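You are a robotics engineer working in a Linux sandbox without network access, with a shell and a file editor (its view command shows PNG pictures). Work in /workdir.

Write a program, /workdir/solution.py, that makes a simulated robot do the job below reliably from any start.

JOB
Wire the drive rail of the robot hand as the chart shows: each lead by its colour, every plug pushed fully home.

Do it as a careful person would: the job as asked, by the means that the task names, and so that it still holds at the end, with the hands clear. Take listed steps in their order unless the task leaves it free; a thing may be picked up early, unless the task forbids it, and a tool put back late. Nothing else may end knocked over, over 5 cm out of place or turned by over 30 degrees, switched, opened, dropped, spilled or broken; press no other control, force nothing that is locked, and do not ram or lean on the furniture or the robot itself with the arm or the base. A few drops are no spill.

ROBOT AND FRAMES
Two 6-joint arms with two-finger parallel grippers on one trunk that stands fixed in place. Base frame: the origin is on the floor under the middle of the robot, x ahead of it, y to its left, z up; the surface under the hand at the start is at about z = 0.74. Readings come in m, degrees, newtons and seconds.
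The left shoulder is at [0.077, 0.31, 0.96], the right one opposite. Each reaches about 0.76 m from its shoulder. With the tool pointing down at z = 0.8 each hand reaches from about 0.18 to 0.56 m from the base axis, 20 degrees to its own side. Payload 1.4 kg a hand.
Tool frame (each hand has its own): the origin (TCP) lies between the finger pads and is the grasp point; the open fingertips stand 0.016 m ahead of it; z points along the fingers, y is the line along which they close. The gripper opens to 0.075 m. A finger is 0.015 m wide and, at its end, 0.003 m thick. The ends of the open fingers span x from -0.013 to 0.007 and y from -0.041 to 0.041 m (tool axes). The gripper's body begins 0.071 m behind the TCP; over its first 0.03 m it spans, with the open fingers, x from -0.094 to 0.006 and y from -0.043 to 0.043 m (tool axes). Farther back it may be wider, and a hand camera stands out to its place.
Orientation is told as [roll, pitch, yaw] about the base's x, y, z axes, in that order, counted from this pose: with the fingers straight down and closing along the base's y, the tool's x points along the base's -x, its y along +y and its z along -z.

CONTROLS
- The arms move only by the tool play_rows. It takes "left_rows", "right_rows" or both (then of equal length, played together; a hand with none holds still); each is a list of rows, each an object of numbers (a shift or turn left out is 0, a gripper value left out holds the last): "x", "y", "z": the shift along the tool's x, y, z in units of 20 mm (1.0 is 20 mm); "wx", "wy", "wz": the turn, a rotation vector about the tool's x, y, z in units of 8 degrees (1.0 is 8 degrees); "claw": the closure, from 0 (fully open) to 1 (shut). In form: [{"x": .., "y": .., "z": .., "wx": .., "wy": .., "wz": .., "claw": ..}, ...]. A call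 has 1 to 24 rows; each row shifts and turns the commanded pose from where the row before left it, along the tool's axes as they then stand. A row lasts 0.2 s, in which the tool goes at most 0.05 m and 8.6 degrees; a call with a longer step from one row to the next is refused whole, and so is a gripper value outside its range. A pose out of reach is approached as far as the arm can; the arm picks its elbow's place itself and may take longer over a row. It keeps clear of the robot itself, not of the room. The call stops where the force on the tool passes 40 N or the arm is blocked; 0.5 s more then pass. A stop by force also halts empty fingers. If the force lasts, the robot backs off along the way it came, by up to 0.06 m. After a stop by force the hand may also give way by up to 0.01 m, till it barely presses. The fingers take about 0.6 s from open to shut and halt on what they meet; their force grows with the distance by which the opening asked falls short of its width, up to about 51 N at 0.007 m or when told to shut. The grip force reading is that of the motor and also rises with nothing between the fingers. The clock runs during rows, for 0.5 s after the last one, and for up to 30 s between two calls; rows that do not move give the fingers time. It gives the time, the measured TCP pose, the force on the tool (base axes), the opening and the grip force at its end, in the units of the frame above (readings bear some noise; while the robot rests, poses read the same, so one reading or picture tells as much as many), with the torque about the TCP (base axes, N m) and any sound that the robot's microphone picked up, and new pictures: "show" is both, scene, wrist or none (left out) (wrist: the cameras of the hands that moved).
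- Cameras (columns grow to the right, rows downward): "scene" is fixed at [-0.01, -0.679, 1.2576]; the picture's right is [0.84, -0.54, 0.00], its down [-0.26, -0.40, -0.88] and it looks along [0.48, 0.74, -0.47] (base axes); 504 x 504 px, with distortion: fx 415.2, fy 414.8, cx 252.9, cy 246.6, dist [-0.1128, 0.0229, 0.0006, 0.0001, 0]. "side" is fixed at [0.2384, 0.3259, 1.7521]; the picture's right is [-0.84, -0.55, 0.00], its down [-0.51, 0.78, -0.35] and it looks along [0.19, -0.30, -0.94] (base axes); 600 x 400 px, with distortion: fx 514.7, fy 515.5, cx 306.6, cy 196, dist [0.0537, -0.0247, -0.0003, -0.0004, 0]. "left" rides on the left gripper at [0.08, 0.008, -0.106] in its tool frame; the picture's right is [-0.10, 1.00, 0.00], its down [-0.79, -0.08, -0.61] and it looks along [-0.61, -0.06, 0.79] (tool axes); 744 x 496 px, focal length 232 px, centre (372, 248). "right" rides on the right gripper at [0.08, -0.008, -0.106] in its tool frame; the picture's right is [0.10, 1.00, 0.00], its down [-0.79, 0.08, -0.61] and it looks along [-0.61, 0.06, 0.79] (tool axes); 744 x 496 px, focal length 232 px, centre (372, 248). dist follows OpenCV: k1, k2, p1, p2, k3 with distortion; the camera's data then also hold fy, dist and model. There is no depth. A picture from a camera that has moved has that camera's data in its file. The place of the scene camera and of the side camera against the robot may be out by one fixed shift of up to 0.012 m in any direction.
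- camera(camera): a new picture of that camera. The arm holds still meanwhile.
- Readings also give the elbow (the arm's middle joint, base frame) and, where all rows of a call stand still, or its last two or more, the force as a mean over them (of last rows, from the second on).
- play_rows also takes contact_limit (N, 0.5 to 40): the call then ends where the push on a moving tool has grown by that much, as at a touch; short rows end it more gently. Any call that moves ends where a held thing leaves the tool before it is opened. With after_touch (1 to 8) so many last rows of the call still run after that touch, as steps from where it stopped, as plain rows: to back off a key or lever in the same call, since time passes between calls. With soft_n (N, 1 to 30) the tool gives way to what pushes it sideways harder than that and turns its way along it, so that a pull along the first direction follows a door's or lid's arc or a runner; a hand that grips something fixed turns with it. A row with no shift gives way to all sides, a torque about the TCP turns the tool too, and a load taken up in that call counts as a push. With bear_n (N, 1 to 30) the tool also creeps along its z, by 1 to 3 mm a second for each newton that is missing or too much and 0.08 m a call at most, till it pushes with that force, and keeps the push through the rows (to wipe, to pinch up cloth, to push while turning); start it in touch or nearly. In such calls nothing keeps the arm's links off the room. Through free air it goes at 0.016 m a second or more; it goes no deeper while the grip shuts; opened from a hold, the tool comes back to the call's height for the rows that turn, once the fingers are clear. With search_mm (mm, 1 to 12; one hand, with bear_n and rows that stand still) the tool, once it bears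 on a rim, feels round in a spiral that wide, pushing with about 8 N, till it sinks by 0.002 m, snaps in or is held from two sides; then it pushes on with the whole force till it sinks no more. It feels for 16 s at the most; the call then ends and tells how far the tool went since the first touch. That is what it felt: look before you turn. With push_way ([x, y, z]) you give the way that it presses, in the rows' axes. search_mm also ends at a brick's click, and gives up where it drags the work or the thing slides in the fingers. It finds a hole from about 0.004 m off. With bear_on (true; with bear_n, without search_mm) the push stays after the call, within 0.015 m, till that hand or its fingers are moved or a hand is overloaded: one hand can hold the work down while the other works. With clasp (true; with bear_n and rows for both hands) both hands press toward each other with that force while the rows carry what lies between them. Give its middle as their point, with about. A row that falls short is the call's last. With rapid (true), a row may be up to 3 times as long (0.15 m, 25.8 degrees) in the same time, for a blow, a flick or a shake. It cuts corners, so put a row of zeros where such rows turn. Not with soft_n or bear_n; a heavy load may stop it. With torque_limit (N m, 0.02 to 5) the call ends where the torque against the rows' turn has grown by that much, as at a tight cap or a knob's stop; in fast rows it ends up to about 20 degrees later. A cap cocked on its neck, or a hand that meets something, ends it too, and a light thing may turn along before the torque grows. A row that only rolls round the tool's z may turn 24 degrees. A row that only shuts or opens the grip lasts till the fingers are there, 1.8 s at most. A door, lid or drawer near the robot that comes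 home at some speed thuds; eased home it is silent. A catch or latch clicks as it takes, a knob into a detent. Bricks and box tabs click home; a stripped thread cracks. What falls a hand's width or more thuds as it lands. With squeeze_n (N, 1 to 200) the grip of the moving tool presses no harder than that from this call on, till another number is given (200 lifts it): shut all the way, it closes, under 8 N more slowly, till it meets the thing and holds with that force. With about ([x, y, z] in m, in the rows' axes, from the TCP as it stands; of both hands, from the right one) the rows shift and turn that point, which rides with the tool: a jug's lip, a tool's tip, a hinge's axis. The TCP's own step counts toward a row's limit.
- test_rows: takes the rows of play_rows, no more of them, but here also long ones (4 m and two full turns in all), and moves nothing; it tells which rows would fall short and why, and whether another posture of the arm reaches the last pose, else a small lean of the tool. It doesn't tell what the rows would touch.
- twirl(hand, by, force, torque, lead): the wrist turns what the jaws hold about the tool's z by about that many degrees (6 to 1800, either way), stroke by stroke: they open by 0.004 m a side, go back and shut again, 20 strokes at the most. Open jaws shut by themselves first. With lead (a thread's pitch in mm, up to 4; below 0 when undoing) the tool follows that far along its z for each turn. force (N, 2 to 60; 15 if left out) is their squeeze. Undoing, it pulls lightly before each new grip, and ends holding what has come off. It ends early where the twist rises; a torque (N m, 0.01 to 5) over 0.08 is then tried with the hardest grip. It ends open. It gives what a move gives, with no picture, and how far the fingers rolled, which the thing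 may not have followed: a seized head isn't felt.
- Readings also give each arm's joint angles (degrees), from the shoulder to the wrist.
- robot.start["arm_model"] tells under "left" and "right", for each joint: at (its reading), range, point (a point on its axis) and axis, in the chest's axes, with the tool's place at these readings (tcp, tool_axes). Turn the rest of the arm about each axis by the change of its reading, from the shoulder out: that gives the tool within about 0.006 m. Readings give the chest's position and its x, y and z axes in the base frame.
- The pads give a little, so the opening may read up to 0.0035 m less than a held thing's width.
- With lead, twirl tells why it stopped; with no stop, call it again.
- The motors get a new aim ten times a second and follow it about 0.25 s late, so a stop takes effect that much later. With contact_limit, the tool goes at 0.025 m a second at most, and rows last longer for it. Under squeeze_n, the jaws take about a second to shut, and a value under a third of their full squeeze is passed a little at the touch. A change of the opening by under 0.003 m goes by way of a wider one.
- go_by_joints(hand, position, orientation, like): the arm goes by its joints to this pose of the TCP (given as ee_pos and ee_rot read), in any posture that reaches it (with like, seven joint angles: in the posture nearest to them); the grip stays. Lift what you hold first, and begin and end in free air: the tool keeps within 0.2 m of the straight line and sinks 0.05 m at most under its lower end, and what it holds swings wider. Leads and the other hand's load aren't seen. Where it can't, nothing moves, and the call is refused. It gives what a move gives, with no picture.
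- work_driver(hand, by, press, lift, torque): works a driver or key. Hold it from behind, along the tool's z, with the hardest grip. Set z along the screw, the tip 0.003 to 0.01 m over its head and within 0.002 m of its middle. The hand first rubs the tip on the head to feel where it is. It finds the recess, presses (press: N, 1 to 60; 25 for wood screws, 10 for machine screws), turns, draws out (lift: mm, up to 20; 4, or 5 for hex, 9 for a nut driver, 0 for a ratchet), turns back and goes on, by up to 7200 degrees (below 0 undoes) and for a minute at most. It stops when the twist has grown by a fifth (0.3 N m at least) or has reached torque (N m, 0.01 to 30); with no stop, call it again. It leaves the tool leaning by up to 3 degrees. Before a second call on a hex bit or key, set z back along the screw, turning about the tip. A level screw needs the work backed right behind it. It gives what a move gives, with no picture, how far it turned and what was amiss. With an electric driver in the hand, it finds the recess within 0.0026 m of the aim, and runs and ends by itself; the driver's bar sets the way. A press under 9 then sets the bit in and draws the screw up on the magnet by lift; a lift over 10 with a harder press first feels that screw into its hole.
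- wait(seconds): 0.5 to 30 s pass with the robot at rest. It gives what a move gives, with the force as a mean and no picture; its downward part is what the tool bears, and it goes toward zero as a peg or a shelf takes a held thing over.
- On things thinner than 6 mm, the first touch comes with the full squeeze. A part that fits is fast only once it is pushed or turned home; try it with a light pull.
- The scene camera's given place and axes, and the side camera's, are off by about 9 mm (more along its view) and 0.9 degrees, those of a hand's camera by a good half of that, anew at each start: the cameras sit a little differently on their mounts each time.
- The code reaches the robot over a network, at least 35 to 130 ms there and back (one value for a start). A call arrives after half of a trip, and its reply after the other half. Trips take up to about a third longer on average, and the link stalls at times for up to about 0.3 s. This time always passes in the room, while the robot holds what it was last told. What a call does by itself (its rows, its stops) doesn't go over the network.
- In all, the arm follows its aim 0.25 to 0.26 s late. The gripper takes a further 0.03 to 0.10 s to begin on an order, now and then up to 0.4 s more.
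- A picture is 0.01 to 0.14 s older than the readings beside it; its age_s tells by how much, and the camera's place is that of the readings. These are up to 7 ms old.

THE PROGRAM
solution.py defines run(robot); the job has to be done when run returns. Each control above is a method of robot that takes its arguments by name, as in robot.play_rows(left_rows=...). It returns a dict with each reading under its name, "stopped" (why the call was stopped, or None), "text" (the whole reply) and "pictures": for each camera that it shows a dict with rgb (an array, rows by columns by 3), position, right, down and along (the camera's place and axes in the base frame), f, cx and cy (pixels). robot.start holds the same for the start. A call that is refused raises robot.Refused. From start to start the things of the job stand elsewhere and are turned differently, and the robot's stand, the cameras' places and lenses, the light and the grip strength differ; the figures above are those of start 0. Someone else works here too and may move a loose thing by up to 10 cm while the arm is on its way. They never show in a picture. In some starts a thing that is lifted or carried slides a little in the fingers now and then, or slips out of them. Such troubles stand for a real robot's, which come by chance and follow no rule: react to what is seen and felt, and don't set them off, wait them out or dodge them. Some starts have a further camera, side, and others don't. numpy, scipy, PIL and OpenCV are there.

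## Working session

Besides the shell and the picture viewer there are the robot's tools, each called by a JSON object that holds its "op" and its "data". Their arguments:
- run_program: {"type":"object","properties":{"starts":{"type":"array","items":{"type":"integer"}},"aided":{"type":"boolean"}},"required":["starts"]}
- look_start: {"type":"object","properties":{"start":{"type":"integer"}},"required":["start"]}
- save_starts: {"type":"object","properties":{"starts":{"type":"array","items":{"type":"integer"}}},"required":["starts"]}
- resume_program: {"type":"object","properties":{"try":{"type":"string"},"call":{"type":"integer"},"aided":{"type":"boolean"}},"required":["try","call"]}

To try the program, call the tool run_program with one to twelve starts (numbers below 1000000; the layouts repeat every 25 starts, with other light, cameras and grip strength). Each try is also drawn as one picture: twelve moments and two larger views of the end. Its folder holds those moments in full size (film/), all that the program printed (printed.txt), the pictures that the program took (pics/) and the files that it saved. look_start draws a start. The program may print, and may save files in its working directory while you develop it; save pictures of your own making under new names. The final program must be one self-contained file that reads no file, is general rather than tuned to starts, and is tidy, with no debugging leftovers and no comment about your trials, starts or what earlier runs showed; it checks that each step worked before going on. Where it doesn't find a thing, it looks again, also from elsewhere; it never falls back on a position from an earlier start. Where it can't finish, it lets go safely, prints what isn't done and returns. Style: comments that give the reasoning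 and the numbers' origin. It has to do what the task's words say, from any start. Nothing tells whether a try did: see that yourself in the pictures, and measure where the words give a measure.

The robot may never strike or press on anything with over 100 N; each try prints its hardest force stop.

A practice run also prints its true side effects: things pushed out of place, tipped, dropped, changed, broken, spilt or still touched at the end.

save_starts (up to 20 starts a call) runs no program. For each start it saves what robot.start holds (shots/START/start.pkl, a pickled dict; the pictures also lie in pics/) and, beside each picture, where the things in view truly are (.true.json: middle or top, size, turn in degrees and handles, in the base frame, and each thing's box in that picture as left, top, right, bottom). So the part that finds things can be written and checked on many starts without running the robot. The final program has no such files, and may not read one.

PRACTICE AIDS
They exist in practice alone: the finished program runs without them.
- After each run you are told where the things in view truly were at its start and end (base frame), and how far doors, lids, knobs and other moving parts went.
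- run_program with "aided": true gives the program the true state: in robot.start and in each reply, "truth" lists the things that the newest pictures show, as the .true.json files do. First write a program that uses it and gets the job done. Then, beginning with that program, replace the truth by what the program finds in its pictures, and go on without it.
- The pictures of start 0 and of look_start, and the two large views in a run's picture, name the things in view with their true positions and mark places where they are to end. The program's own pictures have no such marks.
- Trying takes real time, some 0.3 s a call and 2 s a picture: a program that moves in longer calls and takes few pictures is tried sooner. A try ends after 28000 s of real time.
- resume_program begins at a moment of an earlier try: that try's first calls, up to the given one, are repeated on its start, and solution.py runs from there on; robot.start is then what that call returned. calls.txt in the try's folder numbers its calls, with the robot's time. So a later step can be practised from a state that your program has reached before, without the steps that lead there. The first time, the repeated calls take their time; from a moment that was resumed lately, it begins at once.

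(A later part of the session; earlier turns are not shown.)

```bash
cd /workdir && ls && wc -l src/*.py && cat runs/006_start4/printed.txt
```

```text
all5.pkl
ba0.pkl
ba1.pkl
build.sh
dbg.py
exp1.py
exp2.py
exp3.py
exp4.py
explib.py
lib.py
m1.py
m10.py
m11.py
m12.py
m13.py
m14.py
m15.py
m16.py
m2.py
m3.py
m4.py
m5.py
m6.py
m7.py
m8.py
m9.py
masks0.pkl
ortho.npy
pics
plugs0.pkl
poses5.pkl
runs
sheet.py
shots
solution.py
src
start0
tl.py
truth_stats.py
up.py
v
    9 src/a_head.py
   72 src/b_geom.py
  181 src/c_rail.py
   99 src/d_plug.py
  193 src/f_hand.py
  554 total
[-491.9 -388.1 -738.2] [ 0.   0.  -0.2] [ 0.4  0.   0.5  1.6  1.5 -0.2  0.   3.   7.4 -0.7 -0.  -0. ] [-5.1 -2.8  2. ] [1.2 1.  0.8] [ 0.7  0.3  0.2  1.6  1.3  1.4 -0.2  2.8 10.1 -1.1  0.1  0.2] [-5.9 -1.1  4.3]
23 hover: pose [ -84.7 -240.2   44. ] [  0.4 -35.2   4.4] read [409.9 139.8 785.8] F [0.1 0.7 2.5] w 30.5 rest [ 2.1  0.4 -0.1 -0.   0.1  0.1] 
 plug [ -62.5 -239.6    8.8] [ -67.8 -235.     8.8] [ 0.1 -1.2  5.5] 0.9702970297029703 32
24 low: pose [ -91.3 -236.8   24.5] [  0.  -34.9   5.5] read [402.7 142.7 766.2] F [-0.3  0.   2.1] w 30.5 rest [ 2.7  0.6 -0.1 -0.1  0.1  0.1] 
 plug [ -67.4 -235.     8.2] [ 0.  -1.4  5.3] 0.9767441860465116 29
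27 down: pose [ -91.2 -237.5   18.2] [  0.1 -35.    5.3] read [402.9 142.  759.8] F [-3.2  1.1  2. ] w 30.5 rest [ 2.7  0.6 -0.1 -0.1  0.1  0.1] 
 heel [ -86.9 -237.1    1.6]
28 shut: pose [ -90.7 -238.2   18.4] [ -0.1 -35.2   5.4] read [403.4 141.3 760.1] F [-0.5  0.5  1.9] w 12.2 rest [ 2.7  0.6 -0.1 -0.1  0.1  0.1] 
 plug [ -67.1 -235.2    8.6] [-0.  -2.2  6. ] 0.813953488372093 29
29 lifted: pose [ -92.1 -237.1   51. ] [ -0.  -35.3   5.4] read [403.1 142.1 794. ] F [-0.2  0.9 -5.2] w 12.2 rest [ 1.5  0.9 -1.   0.   0.2  0.1] 
  plug [ -68.3 -235.1   42.2] [-0.  -2.8  5.2] tip [-54.4 -82.9   2.4] held [-14.4  -0.2  20.9] [ 0.  -2.5 -0.2] 0.90 32
31 before: pose [ -66.8 -153.9   52.5] [ -0.9 -31.9   1.2] read [429.2 228.6 794.8] F [-2.6  0.1  1.1] w 12.2 rest [ 1.5  0.6  0.   0.1 -0.   0.1] 
  plug [ -43.4 -153.9   43.1] [-0.9 -3.4  0.5] tip [-29.4  -2.7   3.4] held [-14.9  -0.1  20.4] [-0.1 -6.5 -0.2] 0.72 33
34 near: pose [ -40.8 -152.9   51.3] [ -0.1 -28.2  -0. ] read [455.6 231.7 792.9] F [-2.5 -1.1  0.5] w 12.2 rest [ 1.3 -0.5  0.8  0.   0.1 -0.1] 
  plug [ -18.  -152.7   39. ] [-0.2  2.6  0.1] tip [-4.  -1.6 -2.1] held [-14.2   0.3  21.6] [-0.1 -4.2  0.2] 0.89 31
35   step: pose [ -43.3 -151.9   50.4] [  0.1 -30.3  -0.2] read [453.  232.7 792.1] F [ 3.9 -1.2 -1.3] w 12.2 rest [ 1.3 -0.5  0.8  0.   0.1 -0.1] 
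    off [3.  0.7 1.3]
36   step: pose [ -39.4 -150.9   52.7] [  0.1 -30.9  -0.1] read [456.9 233.7 794.4] F [ 4.1 -2.  -2.3] w 12.2 rest [ 1.3 -0.5  0.8  0.   0.1 -0.1] 
    off [-0.9 -0.3 -0.9]
36   step: pose [ -39.9 -150.9   52. ] [  0.2 -30.8  -0.6] read [456.4 233.8 793.7] F [ 1.6 -1.   0.2] w 12.2 rest [ 1.3 -0.5  0.8  0.   0.1 -0.1] 
    off [-0.4 -0.3 -0.2]
36 near2: pose [ -40.2 -150.8   51.7] [  0.2 -30.7  -0.5] read [456.4 233.8 793.7] F [ 1.6 -1.   0.2] w 12.2 rest [ 1.1 -0.5  0.6  0.   0.1 -0. ] 
  plug [ -16.9 -150.5   40.3] [ 0.1 -1.2  0. ] tip [-2.9  0.5  0. ] held [-14.2   0.5  21.8] [-0.2 -5.4  0.4] 0.78 31
38 push0: pose [ -36.6 -150.8   52.8] [  0.2 -31.1  -0.6] read [460.  233.9 794.6] F [-3.4 -0.3  0.3] w 12.2 rest [ 1.1 -0.5  0.7  0.   0.1 -0.1] 
  plug [ -13.  -151.1   41.4] [ 0.1 -0.5 -0.5] tip [ 1.  -0.2  1. ] held [-14.3  -0.1  21.9] [-0.1 -4.5 -0.1] 0.77 30
    []
39 push1: pose [ -36.1 -151.    52.8] [  0.4 -30.4  -0.6] read [460.4 233.9 794.2] F [-7.8  0.7  5.1] w 12.2 rest [ 1.1 -0.7  1.1  0.   0.1 -0. ] 
  plug [ -12.6 -150.9   41.2] [ 0.2  0.2 -0.2] tip [1.4 0.1 0.7] held [-14.5   0.2  21.9] [-0.2 -4.4  0.2] 0.75 30
    []
41 push2: pose [ -36.1 -151.    53.3] [  0.5 -29.7  -0.8] read [460.7 234.1 794. ] F [-10.3  -0.2   8.9] w 12.2 rest [ 0.8 -0.8  1.7 -0.   0.  -0.1] 
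  plug [ -12.6 -150.9   41.2] [ 0.3  0.6 -0.3] tip [1.4 0.  0.5] held [-14.4   0.3  22.2] [-0.2 -4.7  0.2] 0.75 29
    []
42 push3: pose [ -36.2 -151.    53.5] [  0.6 -28.8  -0.8] read [461.  234.1 793.9] F [-13.1   0.8  12.9] w 12.2 rest [ 0.5 -0.8  2.  -0.   0.  -0.1] 
  plug [ -12.7 -150.7   41.4] [ 0.3  0.8 -0.1] tip [1.3 0.2 0.7] held [-14.7   0.3  21.9] [-0.3 -5.4  0.5] 0.70 29
    []
44 push4: pose [ -35.6 -150.7   53.8] [  0.6 -28.2  -0.9] read [461.4 234.6 794. ] F [-13.4  -0.5  14.4] w 12.2 rest [ 0.7 -0.9  2.1 -0.   0.  -0.1] 
  plug [ -12.3 -150.9   41.1] [ 0.2  0.9 -0.3] tip [1.7 0.1 0.3] held [-14.5   0.   22.3] [-0.3 -5.9  0.4] 0.72 29
    []
45 push5: pose [ -35.8 -150.8   52.3] [  0.7 -27.2  -1.2] read [461.5 234.6 792.4] F [-15.4  -0.6  15.6] w 12.2 rest [ 0.4 -0.9  2.2 -0.   0.  -0.1] 
  plug [ -12.6 -150.9   40.6] [ 0.4 -1.1 -0.6] tip [ 1.4 -0.1  0.3] held [-15.2   0.   21.1] [-0.3 -8.9  0.2] 0.80 29
    []
46 push6: pose [ -35.6 -150.9   51.7] [  0.8 -26.5  -1.2] read [461.9 234.5 791.7] F [-16.   -0.4  15.6] w 12.2 rest [ 0.2 -0.9  2.3 -0.   0.1 -0.1] 
  plug [ -12.6 -151.    40.2] [ 0.5 -2.9 -0.7] tip [ 1.3 -0.2  0.4] held [-15.4   0.1  20.6] [ -0.3 -11.5   0.2] 0.88 29
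    []
48 open: pose [ -23.2 -150.8   50.5] [  0.7 -29.1  -0.9] read [473.8 234.1 792. ] F [-3.1  0.2  5.4] w 21.4 rest [ 0.8 -0.4  1.1  0.   0.1 -0.1] 
  plug [   0.3 -150.8   40.1] [ 0.4 -5.6 -0.4] tip [14.2  0.1  0.9] held [-15.4   0.1  20.6] [ -0.3 -11.5   0.2] 0.00 28
  end [  11.7 -151.    40.6] 0.06557377049180328
56 hover: pose [-136.5 -501.4   42.1] [ -0.6 -35.1  -2. ] read [ 356.5 -109.4  783.1] F [1.1 0.2 3.3] w 30.2 rest [ 2.4 -0.8 -0.6 -0.   0.1 -0. ] 
 plug [-114.8 -499.8    8.8] [-117.9 -494.9    6.9] [1.2 1.3 0.2] 0.8869565217391304 36
60 low: pose [-142.4 -493.5   24.6] [  0.1 -35.    0.3] read [ 350.9 -102.1  766.2] F [-1.2 -2.  -0.9] w 30.2 rest [ 2.2 -0.3 -1.  -0.1  0.1  0.1] 
 plug [-116.  -495.1    6. ] [ 0.6  0.2 -1.3] 1.0 37
64 down: pose [-140.3 -494.7   17.6] [ -0.1 -35.   -1.3] read [ 353.  -103.2  759.1] F [-1.6 -1.5  2.7] w 30.2 rest [ 2.2 -0.3 -1.  -0.1  0.1  0.1] 
 heel [-136.  -494.8    1.1]
65 shut: pose [-140.5 -495.1   17.6] [ -0.1 -35.2  -1.2] read [ 352.8 -103.6  759. ] F [ 1.5 -0.2  2.4] w 15.1 rest [ 2.2 -0.3 -1.  -0.1  0.1  0.1] 
 plug [-115.9 -495.6    6.8] [ 0.6 -1.4 -1.3] 0.7522935779816514 36
67 lifted: pose [-141.9 -496.8   50.4] [ -0.3 -34.9  -1.2] read [ 351.4 -105.2  792.2] F [ 0.1  0.6 -4.2] w 15.1 rest [ 2.  -0.5 -1.2 -0.1  0.2  0. ] 
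  plug [-118.3 -497.1   39.1] [-0.1 -0.7 -0.8] tip [-105.3  -70.3   -1.2] held [-13.    0.4  22.8] [ 0.2 -0.8  0.6] 0.72 42
69 before: pose [ -66.1 -426.1   55.6] [  0.4 -34.4  -1. ] read [427.2 -34.4 797. ] F [-2.7 -4.4  0.7] w 15.1 rest [ 2.6 -1.1 -0.1 -0.1  0.1 -0. ] 
  plug [ -42.3 -426.2   44.2] [ 1.1 -0.5 -0.3] tip [-29.3   0.7   3.8] held [-13.2   0.2  22.8] [ 0.8 -1.1  0.5] 0.83 37
73 near: pose [ -42.6 -427.6   50.6] [ -1.3 -33.6   0.6] read [451.3 -36.1 792.5] F [ 4.7  3.1 -2.3] w 15.1 rest [ 2.3 -1.4 -0.1 -0.2  0.2 -0. ] 
  plug [ -19.3 -427.3   38.8] [-0.2 -3.9  0.4] tip [-6.3 -0.2 -0.8] held [-12.9   0.6  22.8] [ 0.9 -5.3  0.4] 0.77 32
74   step: pose [ -36.5 -426.1   55.9] [ -0.7 -30.4  -0.4] read [457.4 -34.6 797.9] F [-5.7 -3.6  1.1] w 15.1 rest [ 2.3 -1.4 -0.1 -0.2  0.2 -0. ] 
    off [-2.  -1.2 -2. ]
75   step: pose [ -38.3 -427.    53.8] [ -1.2 -29.7  -0. ] read [455.7 -35.5 795.8] F [-4.9 -4.9  1.2] w 15.1 rest [ 2.3 -1.4 -0.1 -0.2  0.2 -0. ] 
    off [-0.3 -0.3  0. ]
76   step: pose [ -39.4 -427.5   53. ] [ -1.1 -29.3   0.2] read [454.6 -36.  795. ] F [-0.6 -0.1 -0.7] w 15.1 rest [ 2.3 -1.4 -0.1 -0.2  0.2 -0. ] 
    off [0.8 0.2 0.9]
76 near2: pose [ -40.7 -425.6   53.7] [ -1.1 -29.4   0.3] read [454.6 -36.  795. ] F [-0.6 -0.1 -0.7] w 15.1 rest [ 0.9  0.1  0.4 -0.1  0.1  0.2] 
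  plug [ -18.4 -425.8   40.7] [ 0.1  0.3 -0.3] tip [-5.4  1.2  0.2] held [-13.1   0.1  22.3] [ 1.  -5.3 -0.1] 0.81 30
    ['the right tool went since the first touch: [0.0011, -0.0014, 0.0072]']
94 searched: pose [ -28.1 -427.3   62.5] [ -0.  -14.9   2.7] read [473.1 -42.4 805.4] F [-5.6 12.1 -6.3] w 14.9 rest [-3.3  2.9  0.4 -0.   0.9  0.7] 
  plug [  -9.8 -426.3   44.5] [ 1.1 16.4  3.2] tip [2.7 1.4 0.3] held [-13.1   0.2  22.1] [ 0.9 -3.7  0.4] 0.88 30
96 open: pose [ -25.2 -428.2   64.9] [  0.5 -15.3   1.9] read [474.5 -42.5 807.8] F [-10.6   7.2  -2.7] w 20.6 rest [-2.4  2.8 -0.2 -0.   0.6  0.4] 
  plug [  -6.8 -427.2   47. ] [ 1.5 16.   2.5] tip [5.7 0.4 2.9] held [-13.1   0.2  22.1] [ 0.9 -3.7  0.4] 0.00 15
  end [  -0.7 -427.1   40.5] 0.06422018348623854
```

```bash
cd /workdir && cat src/a_head.py src/b_geom.py src/c_rail.py
```

```text
"""Wires the drive rail: seven leads, fourteen plugs, as the chart beside it shows."""
import cv2
import numpy as np
from scipy.optimize import least_squares
from scipy.spatial.transform import Rotation

TABLE_Z = 740
# Hue, half the width of its range, and saturation of each lead, with the table taken as white.
HUES = {"red": (0, 20, 0.72), "yellow": (44, 16, 0.82), "green": (128, 32, 0.54), "blue": (224, 18, 0.68)}

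# ---------------------------------------------------------------- poses and pictures

class Pose:
    """A rigid placement: the columns of R are its axes, t is its origin."""

    def __init__(self, R=None, t=(0, 0, 0)):
        self.R = np.eye(3) if R is None else np.array(R, float)
        self.t = np.array(t, float)

    def __mul__(self, other):
        return Pose(self.R @ other.R, self(other.t))

    def __call__(self, points):
        return np.asarray(points, float) @ self.R.T + self.t

    def inv(self):
        return Pose(self.R.T, -self.t @ self.R)

    def moved(self, shift=(0, 0, 0), turn=(0, 0, 0)):
        """Shifted, and turned about its own origin (degrees), both in the parent's axes."""
        return Pose(rot(turn) @ self.R, self.t + shift)


def rot(vector):
    return cv2.Rodrigues(np.radians(np.asarray(vector, float)))[0]


def turn_of(R):
    return np.degrees(Rotation.from_matrix(R).as_rotvec())


def norm(v):
    return np.linalg.norm(v, axis=-1)


def sample(image, uv, border=0):
    uv = np.asarray(uv, np.float32)
    return cv2.remap(image, uv[..., 0], uv[..., 1], cv2.INTER_LINEAR, borderValue=border)


class View:
    """One picture of a hand camera. read is its pose as told, pose the true one in the rail's frame."""

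    def __init__(self, picture, white=(1, 1, 1)):
        self.rgb = picture["rgb"] / np.float32(white)
        self.grey = cv2.cvtColor(self.rgb, cv2.COLOR_RGB2GRAY)
        self.f = picture["f"]
        self.centre = np.array([picture["cx"], picture["cy"]]) - 0.5    # pixel middles are whole numbers
        axes = np.array([picture["right"], picture["down"], picture["along"]]).T
        self.read = Pose(Rotation.from_matrix(axes).as_matrix(), 1000 * np.array(picture["position"]))
        self.pose = None
        self.tints = {}

    def project(self, points, pose=None):
        pose = pose or self.pose
        local = (np.asarray(points, float) - pose.t) @ pose.R
        return self.f * local[..., :2] / np.maximum(local[..., 2:], 1) + self.centre

    def inside(self, uv, margin=2):
        return ((uv >= margin) & (uv < np.array(self.grey.shape[::-1]) - 1 - margin)).all(-1)

    def tint(self, colour):
        """How much of this lead's colour each pixel has, 0 to 1. Shade changes neither hue nor saturation."""
        if not self.tints:
            hue, saturation, value = cv2.split(cv2.cvtColor(cv2.GaussianBlur(self.rgb, (0, 0), 0.6),
                                                            cv2.COLOR_RGB2HSV))
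            saturation *= value / np.maximum(value, 35)     # in the dark, noise passes for colour
            for name, (middle, half, full) in HUES.items():
                near = np.clip((half - abs((hue - middle + 180) % 360 - 180)) / 6 + 0.5, 0, 1)
                self.tints[name] = near * np.clip((saturation - 0.08) / (full - 0.08), 0, 1)
        return self.tints[colour]

# ---------------------------------------------------------------- the rail

SOCKET_Z = 40.5
FACE_Z = (6, 82)
DRIVE_SOCKETS = [("IN", -20, 9.7), ("OUT", 20, 21.3)]
# Name, middle, width, paint, title (middle, width, height), sockets (label, offset, the label's width).
MODULES = [
    ("24 V SUPPLY", 0, 68, (165, 165, 165), (0.4, 60.0, 7.0), [("OUT", 0, 21.3)]),
    ("STOP BOX", 78, 58, (220, 170, 20), (78.0, 50.5, 7.0), [("OUT", 0, 21.3)]),
    ("TOUCH AMP", 151, 58, (45, 85, 160), (150.6, 50.3, 6.2), [("OUT", 0, 21.3)]),
    ("HAND CONTROLLER", 273, 156, (90, 92, 95), (273.0, 133.2, 9.3),
     [("POWER", -57, 30.3), ("STOP", -19, 27.0), ("TOUCH", 19, 29.8), ("BUS", 57, 21.0)]),
    ("DRIVE 1", 407, 80, (50, 50, 50), (407.0, 61.3, 11.2), DRIVE_SOCKETS),
    ("DRIVE 2", 501, 80, (50, 50, 50), (501.3, 61.6, 11.2), DRIVE_SOCKETS),
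    ("DRIVE 3", 595, 80, (50, 50, 50), (595.3, 60.3, 11.2), DRIVE_SOCKETS),
    ("DRIVE 4", 689, 80, (50, 50, 50), (689.8, 63.2, 11.2), DRIVE_SOCKETS),
]
TITLE_Z, LABEL_Z, LABEL_HEIGHT, RULE_Z = 71.35, 57.6, 7.0, 61.5
FACE_SCALE = 2          # pixels a millimetre in the drawing of the front
FACE_CORNER = (-60, 100)


def face_points(scale):
    """The points of the front's plane that the pixels of its drawing stand for."""
    u, z = np.meshgrid(FACE_CORNER[0] + np.arange(int(820 * scale)) / scale,
                       FACE_CORNER[1] - np.arange(int(110 * scale)) / scale)
    return np.stack([0 * u, -u, z], -1)


def draw_front():
    """Draws the rail's front; gives the picture and the patches (u, z, half width, half height) to follow."""
    fine = 8
    paint = np.full((110 * fine, 820 * fine, 3), 130, np.uint8)

    def px(u, z):
        return round((u - FACE_CORNER[0]) * fine), round((FACE_CORNER[1] - z) * fine)

    def box(u, z, width, height, colour):
        cv2.rectangle(paint, px(u - width / 2, z + height / 2), px(u + width / 2, z - height / 2), colour, -1)

    def write(text, u, z, width, height, colour):
        # OpenCV's stroke letters, spaced like the bold sans-serif print (steps and margins in 1/100 em).
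        steps = {" ": 28, "I": 28, "L": 61, "T": 61, "M": 83, "O": 78, "W": 94, **dict.fromkeys("EPSVXY", 67),
                 **dict.fromkeys("1234", 56)}
        ends = np.cumsum([0] + [steps.get(c, 72) for c in text])
        margins = np.array([1 if c in "ATVWXY4" else 4 if c in "COS123" else 7 for c in text])
        spans = np.c_[ends[:-1] + margins, ends[1:] - margins].astype(float)
        spans = u - width / 2 + width * (spans - spans[0, 0]) / (spans[-1, 1] - spans[0, 0])
        pen = 0.18 * height
        for letter, (a, b) in zip(text, spans):
            if letter == " ":
                continue
            glyph = cv2.putText(np.zeros((80, 80), np.uint8), letter, (10, 60), cv2.FONT_HERSHEY_SIMPLEX, 2, 255)
            rows, cols = np.nonzero(glyph)
            across = (cols - cols.mean()) / max(np.ptp(cols), 1)
            across = across - (across.min() + across.max()) / 2
            up = 0.5 - (rows - rows.min()) / np.ptp(rows)
            for p, q in zip(across, up):
                cv2.circle(paint, px((a + b) / 2 + p * (b - a - pen), z + q * (height - pen)),
                           round(pen * fine / 2), colour, -1)

    patches = []
    for name, middle, width, colour, (title_u, title_width, title_height), sockets in MODULES:
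        ink = (40, 40, 40) if colour[0] > 150 else (220, 220, 220)
        box(middle, np.mean(FACE_Z), width, np.ptp(FACE_Z), colour)
        box(middle, RULE_Z, width - 5, 0.5, ink)
        write(name, title_u, TITLE_Z, title_width, title_height, ink)
        parts = round(title_width / 22)
        patches += [(middle + title_width * ((k + 0.5) / parts - 0.5), TITLE_Z, title_width / parts / 2 + 1, 7.5)
                    for k in range(parts)]
        for label, offset, label_width in sockets:
            u = middle + offset
            write(label, u, LABEL_Z, label_width, LABEL_HEIGHT, ink)
            if label == "BUS" or name.startswith("DRIVE"):
                box(u, SOCKET_Z, 17.6, 14.0, (200, 200, 200))
                box(u, SOCKET_Z, 13.2, 9.4, (35, 35, 35))
            else:
                barrel = label == "POWER" or "SUPPLY" in name
                for radius, shade in ((6.0, 0.7 * np.mean(colour)), (5.3, 215), (3.4 if barrel else 2.3, 35)):
                    cv2.circle(paint, px(u, SOCKET_Z), round(radius * fine), (shade,) * 3, -1)
            patches += [(u, SOCKET_Z, 12, 10), (u, LABEL_Z, label_width / 2 + 2.5, 6.5)]
    step = fine // FACE_SCALE
    return cv2.GaussianBlur(paint.astype(np.float32), (0, 0), 0.55 * fine)[::step, ::step], np.array(patches)


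FRONT, PATCHES = draw_front()
FRONT_GREY = cv2.cvtColor(FRONT, cv2.COLOR_RGB2GRAY)
FRONT_POINTS = face_points(FACE_SCALE)


def peak(score):
    """Column and row of a score map's highest point, between pixels; None if it lies on the rim."""
    row, col = np.unravel_index(score.argmax(), score.shape)
    if not (0 < row < score.shape[0] - 1 and 0 < col < score.shape[1] - 1):
        return None

    def vertex(a, b, c):
        return 0.5 * (a - c) / min(a - 2 * b + c, -1e-9)

    return np.array([col + vertex(*score[row, col - 1:col + 2]), row + vertex(*score[row - 1:row + 2, col])])


def match_patches(view, pose, reach, least):
    """Looks for each patch of the front within reach mm; gives their points, pixels and match scores."""
    uv = view.project(FRONT_POINTS, pose)
    flat, seen = sample(view.grey, uv), view.inside(uv)
    reach = int(reach * FACE_SCALE)
    points, pixels, scores = [], [], []
    for u, z, half_u, half_z in PATCHES:
        col, row = round((u - FACE_CORNER[0]) * FACE_SCALE), round((FACE_CORNER[1] - z) * FACE_SCALE)
        w, h = int(half_u * FACE_SCALE), int(half_z * FACE_SCALE)
        if not seen[row - h:row + h + 1:h, col - w:col + w + 1:w].all():
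            continue
        score = cv2.matchTemplate(flat[row - h - reach:row + h + reach + 1, col - w - reach:col + w + reach + 1],
                                  FRONT_GREY[row - h:row + h + 1, col - w:col + w + 1], cv2.TM_CCOEFF_NORMED)
        best = peak(score)
        if best is not None and score.max() > least:
            shift = (best - reach) / FACE_SCALE
            points.append(FRONT_POINTS[row, col])
            pixels.append(view.project(FRONT_POINTS[row, col] - [0, shift[0], shift[1]], pose))
            scores.append(score.max())
    return np.array(points), np.array(pixels), np.array(scores)


def fit_camera(view, guess, points, pixels, spread):
    """The camera pose that maps points to pixels; spread (mm, degrees) is the trust in the guess."""
    weight = 1 / np.repeat(spread, 3)
    x = np.zeros(6)

    def misses(x):
        return (view.project(points, guess.moved(x[:3], x[3:])) - pixels).ravel()

    for scale in (3, 2, 1, 0.5, 0.3, 0.3):      # pixels; a shrinking scale sheds patches that are half hidden
        miss = misses(x)
        slope = np.array([(misses(x + step) - miss) / 0.01 for step in 0.01 * np.eye(6)]).T
        trust = np.repeat(1 / (1 + (norm(miss.reshape(-1, 2)) / scale) ** 2), 2) / 0.3 ** 2
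        x -= np.linalg.solve(slope.T * trust @ slope + np.diag(weight ** 2),
                             slope.T @ (trust * miss) + weight ** 2 * x)
    return guess.moved(x[:3], x[3:]), int((norm(misses(x).reshape(-1, 2)) < 1).sum())


def follow_rail(view, guess, spread, reaches=(7, 2)):
    """Refines a camera pose on the rail's print. Gives the pose and the number of patches that agree."""
    pose, agree = guess, 0
    for reach in reaches:
        points, pixels, _ = match_patches(view, pose, reach, 0.6)
        if len(points) < 5:
            return guess, 0
        pose, agree = fit_camera(view, guess, points, pixels, spread)
    return pose, agree


def search_rail(view):
    """Finds the rail with no earlier knowledge but that it stands level, ahead of the camera.

    Pieces of the front are sought at many distances and angles; the best finds are grown into whole fits.
    """
    cell = 2    # mm a pixel

    def detail(grey):
        grey = np.log(grey + 15)
        return cv2.GaussianBlur(grey, (0, 0), 0.8) - cv2.GaussianBlur(grey, (0, 0), 3)

    small = detail(FRONT_GREY[::cell * FACE_SCALE, ::cell * FACE_SCALE])
    pieces = [(a, small[(FACE_CORNER[1] - 78) // cell:(FACE_CORNER[1] - 28) // cell,
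                        (a - FACE_CORNER[0]) // cell:(b - FACE_CORNER[0]) // cell])
              for a, b in ((-30, 176), (200, 346), (372, 536), (560, 724))]
    u, z = np.meshgrid(np.arange(-700, 700, cell), np.arange(130, -30, -cell))
    plane = np.stack([0 * u, -u, z], -1)
    found = [[] for _ in pieces]
    for distance in 150 * 1.04 ** np.arange(28):
        for yaw in (-15, -10, -5, 0, 5, 10, 15):
            pose = Pose(rot((0, 0, yaw)) @ view.read.R, (-distance, 0, view.read.t[2] - TABLE_Z))
            flat = detail(sample(view.grey, view.project(plane, pose), float(view.grey.mean())))
            for finds, (start, piece) in zip(found, pieces):
                score = cv2.matchTemplate(flat + 0.01 * np.float32(u % 4), piece, cv2.TM_CCOEFF_NORMED)
                row, col = np.unravel_index(score.argmax(), score.shape)
                finds.append((score.max(), pose.moved((0, u[row, col] - start, 78 - z[row, col]))))
    guesses = [pose for finds in found for _, pose in sorted(finds, key=lambda f: -f[0])[:3]]
    return max((follow_rail(view, pose, (20, 4), (6, 6, 6, 6, 2)) for pose in guesses), key=lambda f: f[1])
```

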